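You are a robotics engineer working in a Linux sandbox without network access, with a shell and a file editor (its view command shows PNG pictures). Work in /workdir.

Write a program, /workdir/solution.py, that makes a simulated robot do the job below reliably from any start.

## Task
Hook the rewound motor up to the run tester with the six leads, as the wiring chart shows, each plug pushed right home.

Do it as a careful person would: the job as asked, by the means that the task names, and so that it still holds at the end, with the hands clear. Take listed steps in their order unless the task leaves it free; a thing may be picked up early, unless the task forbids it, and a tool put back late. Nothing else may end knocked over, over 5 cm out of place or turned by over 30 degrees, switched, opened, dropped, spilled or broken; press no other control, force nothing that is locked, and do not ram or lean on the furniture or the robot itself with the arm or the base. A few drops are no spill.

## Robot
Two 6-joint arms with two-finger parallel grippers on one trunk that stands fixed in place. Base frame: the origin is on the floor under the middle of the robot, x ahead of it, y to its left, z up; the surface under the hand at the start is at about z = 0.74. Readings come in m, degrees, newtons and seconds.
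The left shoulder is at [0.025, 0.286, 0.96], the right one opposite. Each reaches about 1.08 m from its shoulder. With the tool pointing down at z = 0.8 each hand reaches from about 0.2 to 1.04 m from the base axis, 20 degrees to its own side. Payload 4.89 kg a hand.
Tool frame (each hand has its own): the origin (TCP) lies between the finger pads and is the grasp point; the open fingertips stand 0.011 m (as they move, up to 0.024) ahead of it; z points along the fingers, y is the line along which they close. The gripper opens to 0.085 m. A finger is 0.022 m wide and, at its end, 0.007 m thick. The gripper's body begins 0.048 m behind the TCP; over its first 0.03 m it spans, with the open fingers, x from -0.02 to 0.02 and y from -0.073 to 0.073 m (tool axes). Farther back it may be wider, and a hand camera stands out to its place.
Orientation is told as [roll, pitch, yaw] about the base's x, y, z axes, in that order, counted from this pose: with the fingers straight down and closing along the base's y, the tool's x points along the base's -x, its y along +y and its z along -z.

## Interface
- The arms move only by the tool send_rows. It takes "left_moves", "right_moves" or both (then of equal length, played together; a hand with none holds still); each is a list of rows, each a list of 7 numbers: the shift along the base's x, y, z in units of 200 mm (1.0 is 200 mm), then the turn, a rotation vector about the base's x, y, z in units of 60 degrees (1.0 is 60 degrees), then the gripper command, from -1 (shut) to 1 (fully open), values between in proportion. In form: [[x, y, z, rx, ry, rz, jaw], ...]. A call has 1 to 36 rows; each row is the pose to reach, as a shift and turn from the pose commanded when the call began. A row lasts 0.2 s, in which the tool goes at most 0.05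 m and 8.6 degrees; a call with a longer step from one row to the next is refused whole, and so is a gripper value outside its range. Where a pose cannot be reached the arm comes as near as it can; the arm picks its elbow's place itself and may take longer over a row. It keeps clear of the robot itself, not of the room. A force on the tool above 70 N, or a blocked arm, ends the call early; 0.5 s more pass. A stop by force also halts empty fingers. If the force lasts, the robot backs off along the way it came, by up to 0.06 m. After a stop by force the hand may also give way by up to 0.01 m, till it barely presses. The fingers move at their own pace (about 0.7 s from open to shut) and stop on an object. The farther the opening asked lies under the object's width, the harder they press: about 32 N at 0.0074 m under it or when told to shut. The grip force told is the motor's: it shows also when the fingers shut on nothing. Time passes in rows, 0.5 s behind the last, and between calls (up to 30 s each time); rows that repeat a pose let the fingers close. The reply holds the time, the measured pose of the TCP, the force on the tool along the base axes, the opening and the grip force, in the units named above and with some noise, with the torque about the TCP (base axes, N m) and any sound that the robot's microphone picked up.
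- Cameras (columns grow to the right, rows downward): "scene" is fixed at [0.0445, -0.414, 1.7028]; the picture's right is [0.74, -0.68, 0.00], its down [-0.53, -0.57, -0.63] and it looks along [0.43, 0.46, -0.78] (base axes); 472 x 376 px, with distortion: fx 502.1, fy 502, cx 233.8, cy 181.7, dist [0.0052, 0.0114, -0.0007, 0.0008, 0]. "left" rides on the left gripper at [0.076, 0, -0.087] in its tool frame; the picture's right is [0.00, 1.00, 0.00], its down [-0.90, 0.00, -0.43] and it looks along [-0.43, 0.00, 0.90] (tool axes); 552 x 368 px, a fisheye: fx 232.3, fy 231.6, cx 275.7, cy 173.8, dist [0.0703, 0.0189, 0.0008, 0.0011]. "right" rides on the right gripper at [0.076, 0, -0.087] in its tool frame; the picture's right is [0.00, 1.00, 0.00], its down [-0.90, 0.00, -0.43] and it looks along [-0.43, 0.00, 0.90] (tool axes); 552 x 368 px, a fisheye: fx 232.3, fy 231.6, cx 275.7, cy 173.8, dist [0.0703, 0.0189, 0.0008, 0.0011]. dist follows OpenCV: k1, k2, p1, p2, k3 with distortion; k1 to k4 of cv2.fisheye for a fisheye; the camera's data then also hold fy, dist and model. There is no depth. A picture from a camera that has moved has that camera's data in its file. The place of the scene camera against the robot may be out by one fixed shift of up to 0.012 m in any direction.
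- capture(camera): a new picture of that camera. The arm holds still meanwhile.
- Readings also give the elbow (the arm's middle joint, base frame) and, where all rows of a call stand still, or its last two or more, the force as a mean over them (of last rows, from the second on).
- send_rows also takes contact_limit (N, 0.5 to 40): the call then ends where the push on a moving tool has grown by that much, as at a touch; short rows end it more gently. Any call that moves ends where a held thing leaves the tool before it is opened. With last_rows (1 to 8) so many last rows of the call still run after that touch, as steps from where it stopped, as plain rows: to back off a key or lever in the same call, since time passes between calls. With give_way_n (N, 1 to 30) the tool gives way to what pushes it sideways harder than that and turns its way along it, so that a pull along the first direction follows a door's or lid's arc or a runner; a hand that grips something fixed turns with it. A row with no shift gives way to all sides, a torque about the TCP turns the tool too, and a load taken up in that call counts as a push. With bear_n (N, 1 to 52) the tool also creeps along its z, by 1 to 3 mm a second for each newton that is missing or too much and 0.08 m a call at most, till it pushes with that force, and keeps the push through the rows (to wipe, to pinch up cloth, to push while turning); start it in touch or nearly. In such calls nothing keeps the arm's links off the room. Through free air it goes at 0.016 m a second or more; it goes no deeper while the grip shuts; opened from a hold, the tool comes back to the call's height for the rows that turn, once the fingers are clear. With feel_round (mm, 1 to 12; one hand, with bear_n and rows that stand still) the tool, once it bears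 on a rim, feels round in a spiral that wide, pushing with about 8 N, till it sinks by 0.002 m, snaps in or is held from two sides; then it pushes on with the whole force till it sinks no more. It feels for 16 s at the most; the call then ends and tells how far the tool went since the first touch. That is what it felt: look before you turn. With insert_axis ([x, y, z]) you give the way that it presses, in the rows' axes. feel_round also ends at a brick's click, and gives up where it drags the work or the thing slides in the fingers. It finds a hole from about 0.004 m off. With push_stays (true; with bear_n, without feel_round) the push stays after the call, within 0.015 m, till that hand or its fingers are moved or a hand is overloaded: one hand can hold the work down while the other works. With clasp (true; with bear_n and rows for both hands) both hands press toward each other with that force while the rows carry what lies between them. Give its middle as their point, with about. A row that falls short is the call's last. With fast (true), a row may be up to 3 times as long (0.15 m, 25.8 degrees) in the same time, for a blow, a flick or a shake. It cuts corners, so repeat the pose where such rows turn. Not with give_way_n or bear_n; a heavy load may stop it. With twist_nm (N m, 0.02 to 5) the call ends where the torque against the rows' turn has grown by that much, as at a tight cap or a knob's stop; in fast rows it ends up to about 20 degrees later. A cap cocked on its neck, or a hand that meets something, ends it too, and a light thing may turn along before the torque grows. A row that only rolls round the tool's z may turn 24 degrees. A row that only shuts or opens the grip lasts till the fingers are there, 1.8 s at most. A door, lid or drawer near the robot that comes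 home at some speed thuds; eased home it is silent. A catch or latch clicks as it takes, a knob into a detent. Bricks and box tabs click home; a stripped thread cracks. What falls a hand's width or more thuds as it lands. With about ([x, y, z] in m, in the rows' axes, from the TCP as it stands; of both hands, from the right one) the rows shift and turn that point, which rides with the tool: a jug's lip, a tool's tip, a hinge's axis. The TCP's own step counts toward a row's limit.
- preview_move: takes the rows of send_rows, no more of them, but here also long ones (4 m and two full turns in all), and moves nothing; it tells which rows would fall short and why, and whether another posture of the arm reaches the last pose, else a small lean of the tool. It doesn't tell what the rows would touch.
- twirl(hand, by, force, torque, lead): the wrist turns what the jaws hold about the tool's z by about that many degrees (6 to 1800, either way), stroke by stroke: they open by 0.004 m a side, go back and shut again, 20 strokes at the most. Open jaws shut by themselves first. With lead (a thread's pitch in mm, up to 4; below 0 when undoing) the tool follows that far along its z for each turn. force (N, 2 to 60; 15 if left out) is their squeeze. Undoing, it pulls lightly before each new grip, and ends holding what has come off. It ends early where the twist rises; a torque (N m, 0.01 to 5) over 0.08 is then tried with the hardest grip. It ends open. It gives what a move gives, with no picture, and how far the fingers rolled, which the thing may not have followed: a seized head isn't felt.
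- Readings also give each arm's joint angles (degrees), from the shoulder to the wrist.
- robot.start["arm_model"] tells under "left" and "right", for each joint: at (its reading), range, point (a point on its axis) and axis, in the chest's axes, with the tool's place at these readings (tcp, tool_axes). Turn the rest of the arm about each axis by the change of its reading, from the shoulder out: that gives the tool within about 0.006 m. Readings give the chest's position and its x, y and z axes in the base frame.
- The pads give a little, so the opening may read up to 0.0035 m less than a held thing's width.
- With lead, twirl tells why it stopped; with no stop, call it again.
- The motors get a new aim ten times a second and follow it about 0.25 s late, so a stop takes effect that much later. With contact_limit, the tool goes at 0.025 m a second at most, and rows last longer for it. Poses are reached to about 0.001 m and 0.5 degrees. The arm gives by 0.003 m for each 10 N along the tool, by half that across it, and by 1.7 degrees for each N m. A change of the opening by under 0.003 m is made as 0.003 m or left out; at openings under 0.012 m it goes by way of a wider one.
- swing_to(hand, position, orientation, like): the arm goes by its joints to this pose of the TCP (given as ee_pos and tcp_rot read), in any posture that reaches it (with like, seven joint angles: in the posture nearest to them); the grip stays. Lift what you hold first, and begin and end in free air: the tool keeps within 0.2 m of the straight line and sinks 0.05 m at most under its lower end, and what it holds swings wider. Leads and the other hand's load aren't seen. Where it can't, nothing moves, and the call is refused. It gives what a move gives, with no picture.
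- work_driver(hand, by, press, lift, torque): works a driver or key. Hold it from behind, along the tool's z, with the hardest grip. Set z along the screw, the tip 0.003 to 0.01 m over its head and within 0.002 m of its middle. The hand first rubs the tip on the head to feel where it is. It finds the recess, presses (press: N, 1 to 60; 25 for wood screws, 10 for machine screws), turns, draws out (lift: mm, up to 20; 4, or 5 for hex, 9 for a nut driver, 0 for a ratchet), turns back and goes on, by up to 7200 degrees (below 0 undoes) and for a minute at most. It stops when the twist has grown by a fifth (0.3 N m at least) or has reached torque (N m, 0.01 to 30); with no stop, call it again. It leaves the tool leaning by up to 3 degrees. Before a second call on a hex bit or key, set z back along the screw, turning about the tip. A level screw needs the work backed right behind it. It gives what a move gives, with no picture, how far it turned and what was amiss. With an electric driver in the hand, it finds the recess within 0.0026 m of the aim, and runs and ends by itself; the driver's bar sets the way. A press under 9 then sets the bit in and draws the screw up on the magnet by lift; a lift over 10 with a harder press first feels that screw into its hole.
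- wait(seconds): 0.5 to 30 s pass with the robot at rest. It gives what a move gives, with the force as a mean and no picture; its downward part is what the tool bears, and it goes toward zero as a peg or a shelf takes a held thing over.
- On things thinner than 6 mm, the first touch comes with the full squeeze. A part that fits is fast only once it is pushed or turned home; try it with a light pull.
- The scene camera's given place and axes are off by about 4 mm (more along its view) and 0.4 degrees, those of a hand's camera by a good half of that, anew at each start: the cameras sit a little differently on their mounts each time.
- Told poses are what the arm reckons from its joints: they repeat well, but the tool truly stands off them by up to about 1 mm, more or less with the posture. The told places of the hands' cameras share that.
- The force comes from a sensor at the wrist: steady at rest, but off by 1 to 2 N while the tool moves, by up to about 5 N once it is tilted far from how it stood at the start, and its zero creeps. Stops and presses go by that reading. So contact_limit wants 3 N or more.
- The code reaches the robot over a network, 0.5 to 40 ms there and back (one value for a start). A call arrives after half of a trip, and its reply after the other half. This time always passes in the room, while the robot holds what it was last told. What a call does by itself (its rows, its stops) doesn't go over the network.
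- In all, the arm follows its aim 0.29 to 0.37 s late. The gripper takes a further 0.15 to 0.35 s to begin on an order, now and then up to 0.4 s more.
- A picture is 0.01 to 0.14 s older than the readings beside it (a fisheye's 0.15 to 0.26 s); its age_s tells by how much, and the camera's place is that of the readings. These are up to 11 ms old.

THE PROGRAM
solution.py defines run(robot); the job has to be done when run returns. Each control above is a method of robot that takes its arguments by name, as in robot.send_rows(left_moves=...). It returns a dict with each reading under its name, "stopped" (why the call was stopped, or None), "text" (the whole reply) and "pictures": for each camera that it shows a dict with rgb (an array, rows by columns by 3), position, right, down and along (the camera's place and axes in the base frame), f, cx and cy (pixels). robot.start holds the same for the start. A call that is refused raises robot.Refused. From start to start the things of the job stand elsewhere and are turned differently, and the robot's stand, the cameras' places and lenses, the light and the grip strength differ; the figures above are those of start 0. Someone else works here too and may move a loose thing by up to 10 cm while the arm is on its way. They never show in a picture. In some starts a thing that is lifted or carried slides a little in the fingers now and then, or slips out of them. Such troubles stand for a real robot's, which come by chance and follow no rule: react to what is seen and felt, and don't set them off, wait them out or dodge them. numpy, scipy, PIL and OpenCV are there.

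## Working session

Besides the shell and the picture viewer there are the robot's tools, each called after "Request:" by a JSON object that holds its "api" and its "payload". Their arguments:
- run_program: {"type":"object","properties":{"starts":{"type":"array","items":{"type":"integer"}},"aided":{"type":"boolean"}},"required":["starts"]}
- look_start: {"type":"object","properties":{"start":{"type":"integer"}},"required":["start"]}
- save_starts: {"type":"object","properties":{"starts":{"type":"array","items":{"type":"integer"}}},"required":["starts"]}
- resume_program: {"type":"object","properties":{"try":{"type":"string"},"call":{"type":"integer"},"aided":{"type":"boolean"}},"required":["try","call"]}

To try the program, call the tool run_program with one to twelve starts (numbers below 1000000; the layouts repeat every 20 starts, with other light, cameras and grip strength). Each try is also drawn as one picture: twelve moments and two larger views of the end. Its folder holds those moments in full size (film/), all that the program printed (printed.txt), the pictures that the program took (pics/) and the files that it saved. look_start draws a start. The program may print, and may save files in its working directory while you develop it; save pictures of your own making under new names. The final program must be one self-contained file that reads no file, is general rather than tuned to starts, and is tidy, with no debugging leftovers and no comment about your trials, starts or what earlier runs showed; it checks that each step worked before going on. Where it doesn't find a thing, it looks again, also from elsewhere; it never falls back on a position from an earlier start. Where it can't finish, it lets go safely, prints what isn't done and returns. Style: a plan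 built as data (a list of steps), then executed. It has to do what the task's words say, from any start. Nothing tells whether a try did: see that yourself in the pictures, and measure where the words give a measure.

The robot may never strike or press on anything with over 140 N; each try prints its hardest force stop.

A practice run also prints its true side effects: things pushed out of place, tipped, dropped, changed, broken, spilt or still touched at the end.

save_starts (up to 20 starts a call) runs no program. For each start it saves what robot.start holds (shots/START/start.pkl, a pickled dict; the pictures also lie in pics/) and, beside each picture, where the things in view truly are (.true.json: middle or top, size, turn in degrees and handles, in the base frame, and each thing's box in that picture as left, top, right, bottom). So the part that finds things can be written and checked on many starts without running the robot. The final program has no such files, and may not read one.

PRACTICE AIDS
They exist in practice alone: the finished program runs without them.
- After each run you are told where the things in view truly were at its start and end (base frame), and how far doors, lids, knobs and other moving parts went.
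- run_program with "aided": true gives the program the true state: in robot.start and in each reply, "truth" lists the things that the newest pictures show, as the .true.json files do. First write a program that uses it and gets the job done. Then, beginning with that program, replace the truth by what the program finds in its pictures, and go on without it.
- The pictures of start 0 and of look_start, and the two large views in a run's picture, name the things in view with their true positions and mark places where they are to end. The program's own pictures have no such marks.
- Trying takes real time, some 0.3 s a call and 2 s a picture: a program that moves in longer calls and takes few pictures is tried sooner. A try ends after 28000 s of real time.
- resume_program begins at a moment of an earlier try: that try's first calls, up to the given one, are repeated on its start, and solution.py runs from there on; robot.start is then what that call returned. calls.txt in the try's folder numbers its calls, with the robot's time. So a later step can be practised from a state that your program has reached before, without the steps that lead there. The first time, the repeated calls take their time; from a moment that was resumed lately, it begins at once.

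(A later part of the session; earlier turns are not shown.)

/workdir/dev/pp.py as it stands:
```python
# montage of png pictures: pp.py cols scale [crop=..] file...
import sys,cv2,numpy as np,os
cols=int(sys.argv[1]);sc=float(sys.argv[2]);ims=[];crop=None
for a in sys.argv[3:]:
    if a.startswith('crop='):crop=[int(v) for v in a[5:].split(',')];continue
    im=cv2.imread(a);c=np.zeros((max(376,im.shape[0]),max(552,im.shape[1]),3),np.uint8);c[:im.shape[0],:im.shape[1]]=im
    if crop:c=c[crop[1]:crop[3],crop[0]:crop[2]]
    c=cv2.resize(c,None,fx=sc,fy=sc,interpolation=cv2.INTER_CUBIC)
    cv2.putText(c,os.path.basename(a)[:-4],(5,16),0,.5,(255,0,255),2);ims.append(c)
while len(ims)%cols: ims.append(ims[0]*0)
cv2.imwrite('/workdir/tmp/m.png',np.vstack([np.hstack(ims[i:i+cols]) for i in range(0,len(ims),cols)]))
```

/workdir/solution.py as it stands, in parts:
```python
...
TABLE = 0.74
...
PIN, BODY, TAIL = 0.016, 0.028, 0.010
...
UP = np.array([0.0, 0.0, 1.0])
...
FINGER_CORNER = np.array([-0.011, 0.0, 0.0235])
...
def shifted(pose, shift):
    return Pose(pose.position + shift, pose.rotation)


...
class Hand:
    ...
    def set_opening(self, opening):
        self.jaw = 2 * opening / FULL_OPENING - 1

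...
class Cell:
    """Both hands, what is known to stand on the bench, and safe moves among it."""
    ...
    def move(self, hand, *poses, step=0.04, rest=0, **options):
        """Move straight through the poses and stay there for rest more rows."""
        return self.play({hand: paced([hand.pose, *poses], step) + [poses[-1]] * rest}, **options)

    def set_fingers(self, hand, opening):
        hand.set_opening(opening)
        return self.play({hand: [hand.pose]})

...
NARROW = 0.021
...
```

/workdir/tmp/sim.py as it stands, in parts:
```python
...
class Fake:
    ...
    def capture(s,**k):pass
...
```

View /workdir/tmp/m1.png

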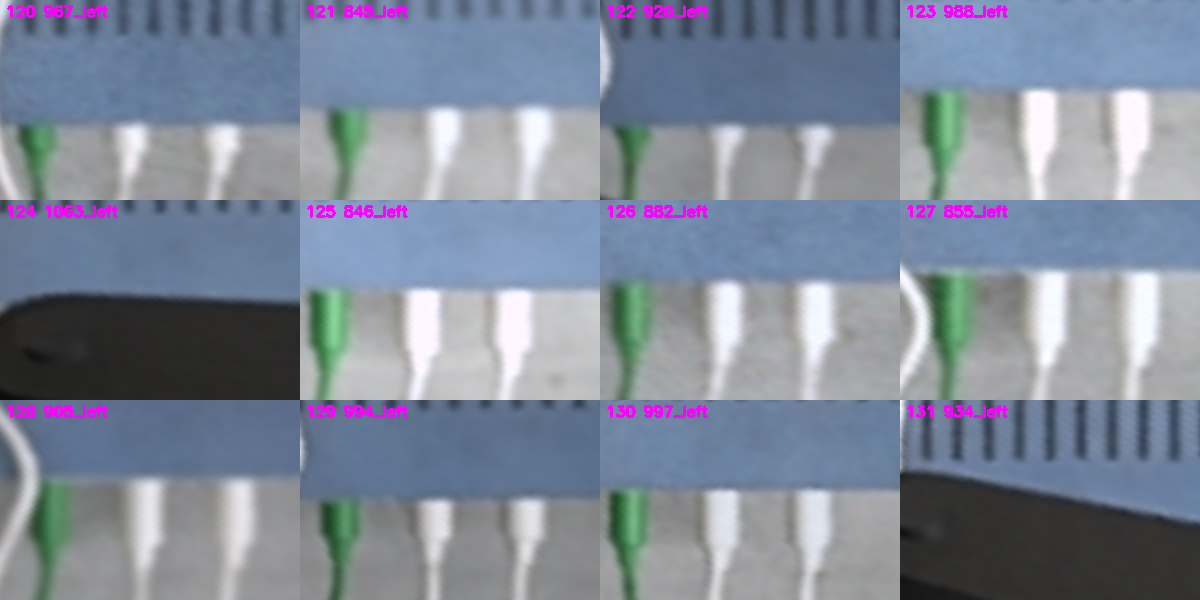

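View /workdir/tmp/m.png

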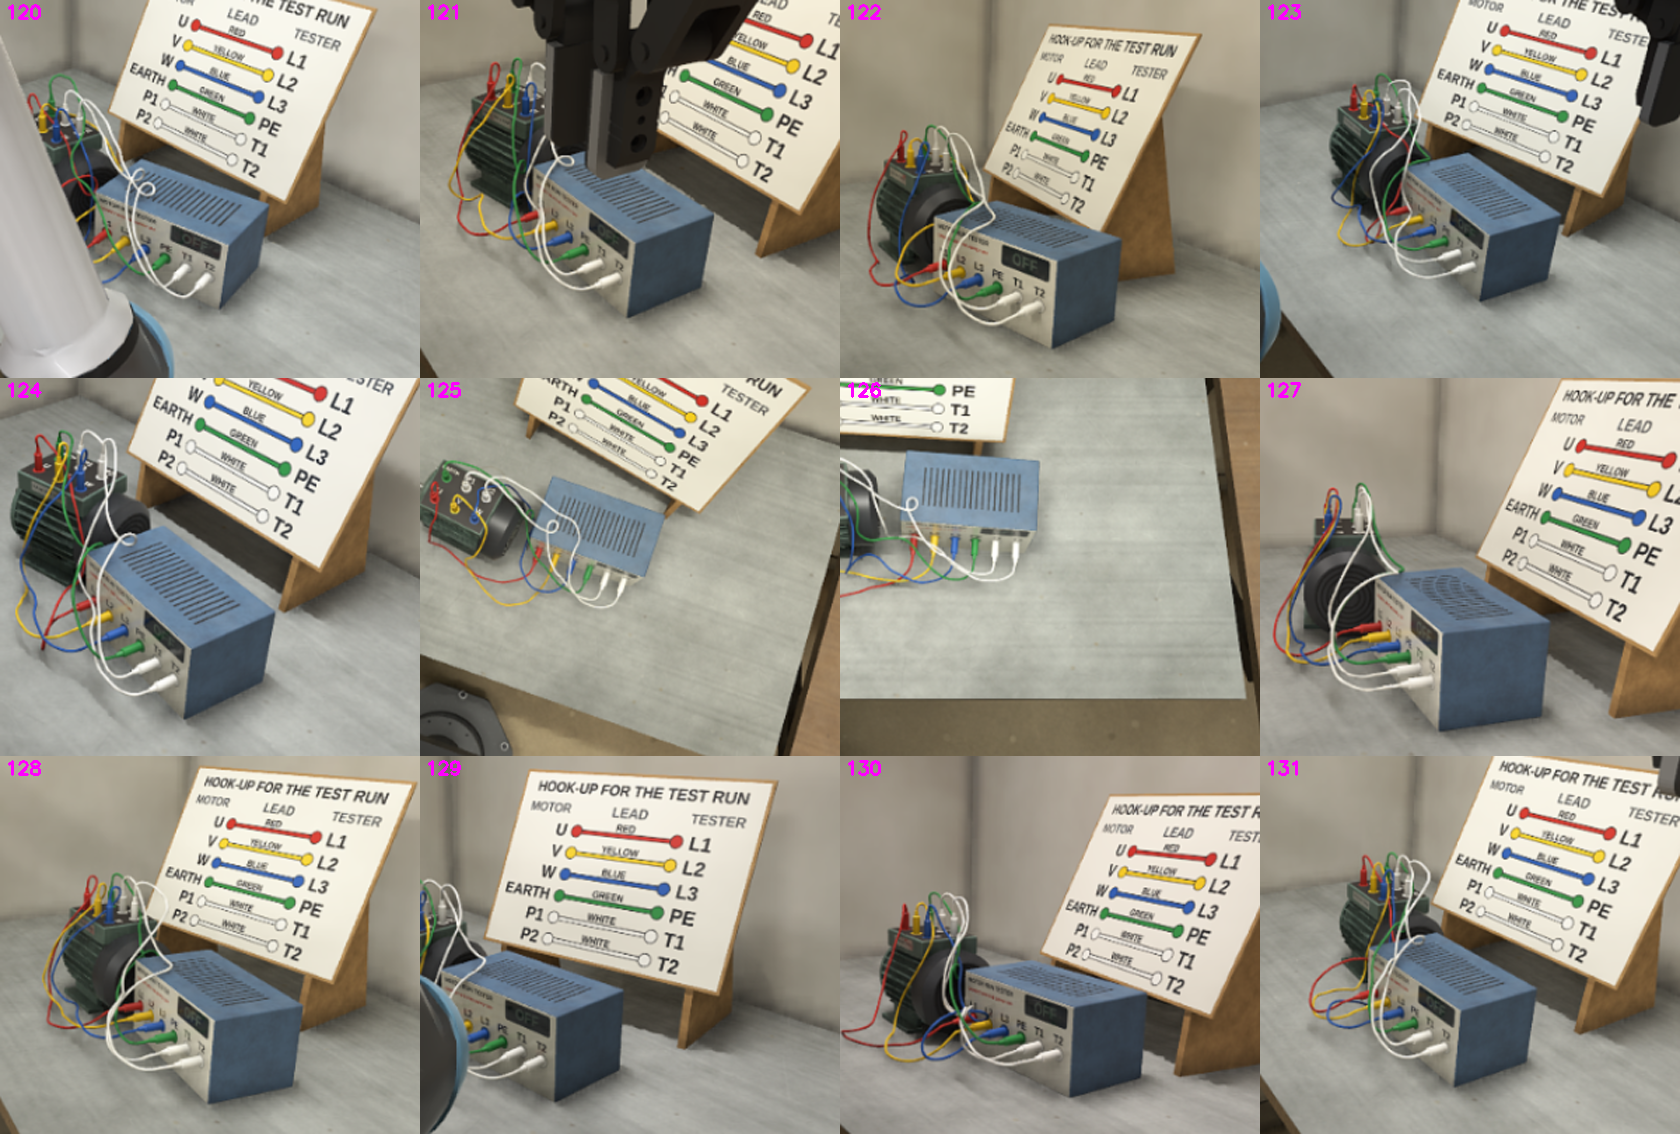

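```bash
cd /workdir && tail -8 runs/044_start129/calls.txt && cat > tmp/insp.py <<'E'

def run(robot):
    c=Cell(robot);h=c.hands['right']
    corner=h.measured.position+h.measured.rotation@(FINGER_CORNER*(-1,1,1))
    print('corner',corner.round(4),'proud mm',round((corner[2]-TABLE-.1515-BODY)*1000,1),'force',h.force,'opening',h.opening)
    h.set_opening(h.opening);h.hold=None
    c.move(h,shifted(h.pose,.001*UP));c.set_fingers(h,NARROW);h.pose=h.measured
    c.move(h,shifted(h.pose,(-.02,0,.005)),shifted(h.pose,(-.04,0,.06)),step=.008,rest=3);robot.capture(camera='right')
    c.move(h,shifted(h.pose,(0,-.06,0)),step=.01,rest=3);robot.capture(camera='right')
    c.move(h,shifted(h.pose,(0.02,-.05,-.03)),step=.01,rest=3);robot.capture(camera='right')
E
cat tmp/clean_044.py tmp/insp.py > solution.py
```

```text
995 1363.5 s send_rows
996 1364.7 s send_rows
997 1366.3 s send_rows
998 1367.1 s send_rows
999 1368.2 s send_rows
1000 1371.2 s send_rows
1001 1371.2 s preview_move
1002 1376.2 s send_rows
```

Request:
{"api": "resume_program", "payload": {"try": "044_start129", "call": 997}}

```text
start 129: the program ran to its end; ended at 1377 s after 8 calls; force stops 0; side effects: none; picture: runs/045_start129/film.png
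truly, at the start (base frame, m): red lead middle [0.39, -0.232, 0.742]; red plug middle [0.417, -0.084, 0.746], turned 162.0 degrees; red plug middle [0.455, -0.096, 0.746], turned -17.0 degrees; yellow lead middle [0.264, 0.22, 0.73]; yellow plug middle [0.342, 0.095, 0.746], turned 27.0 degrees; yellow plug middle [0.305, 0.076, 0.746], turned 27.0 degrees; blue lead middle [0.616, -0.359, 0.742]; blue plug middle [0.466, -0.342, 0.746], turned -104.0 degrees; blue plug middle [0.476, -0.303, 0.746], turned 77.0 degrees; green lead middle [0.465, 0.154, 0.742]; green plug middle [0.465, 0.003, 0.746], turned -31.0 degrees; green plug middle [0.431, 0.023, 0.746], turned 150.0 degrees; white lead middle [0.281, -0.243, 0.74]; white plug middle [0.312, -0.095, 0.746], turned -20.0 degrees; white plug middle [0.35, -0.108, 0.746], turned -20.0 degrees; white lead middle [0.531, 0.388, 0.742]
truly, at the end (base frame, m): red lead middle [0.457, 0.148, 0.812]; red plug middle [0.492, 0.011, 0.792], turned -87.0 degrees; red plug middle [0.522, 0.216, 0.902], turned 12.0 degrees; yellow lead middle [0.47, 0.073, 0.822]; yellow plug middle [0.493, -0.025, 0.792], turned 92.0 degrees; yellow plug middle [0.527, 0.175, 0.902], turned 8.0 degrees; blue lead middle [0.466, 0.085, 0.82]; blue plug middle [0.495, -0.061, 0.792], turned 91.0 degrees; blue plug middle [0.533, 0.133, 0.902], turned 15.0 degrees; green lead middle [0.51, 0.07, 0.856]; green plug middle [0.568, 0.222, 0.902], turned -16.0 degrees; green plug middle [0.497, -0.097, 0.792], turned 93.0 degrees; white lead middle [0.516, 0.016, 0.863]; white plug middle [0.573, 0.181, 0.902], turned 171.0 degrees; white plug middle [0.498, -0.133, 0.792], turned -87.0 degrees; white lead middle [0.495, -0.001, 0.848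]
corner [0.5789 0.1402 0.9198] proud mm 0.3 force [-1.2 -3.  10.9] opening 0.0096
```

```bash
cd /workdir && cp tmp/clean_044.py solution.py && cmp solution.py tmp/clean_044.py && echo restored
```

```text
restored
```

```bash
cd /workdir && cmp solution.py tmp/clean_044.py && echo "final program in place" && python -m py_compile solution.py && python dev/pp.py 3 1.1 $(ls runs/045_start129/pics/*right.png | tail -3)
```

```text
final program in place
```

View /workdir/tmp/m.png

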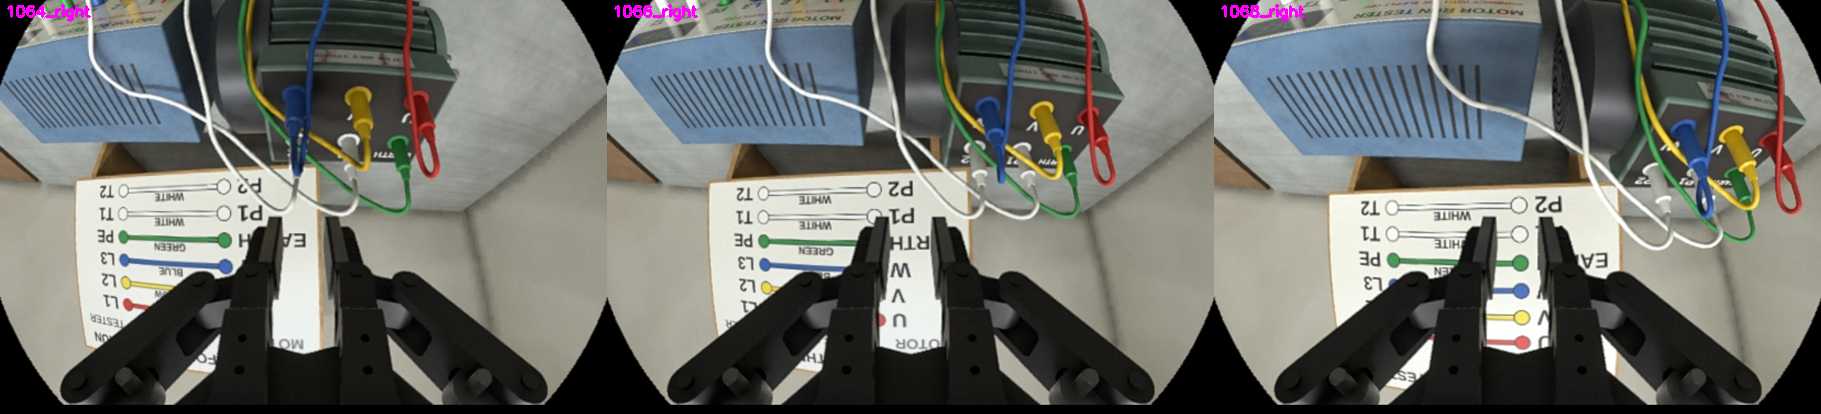

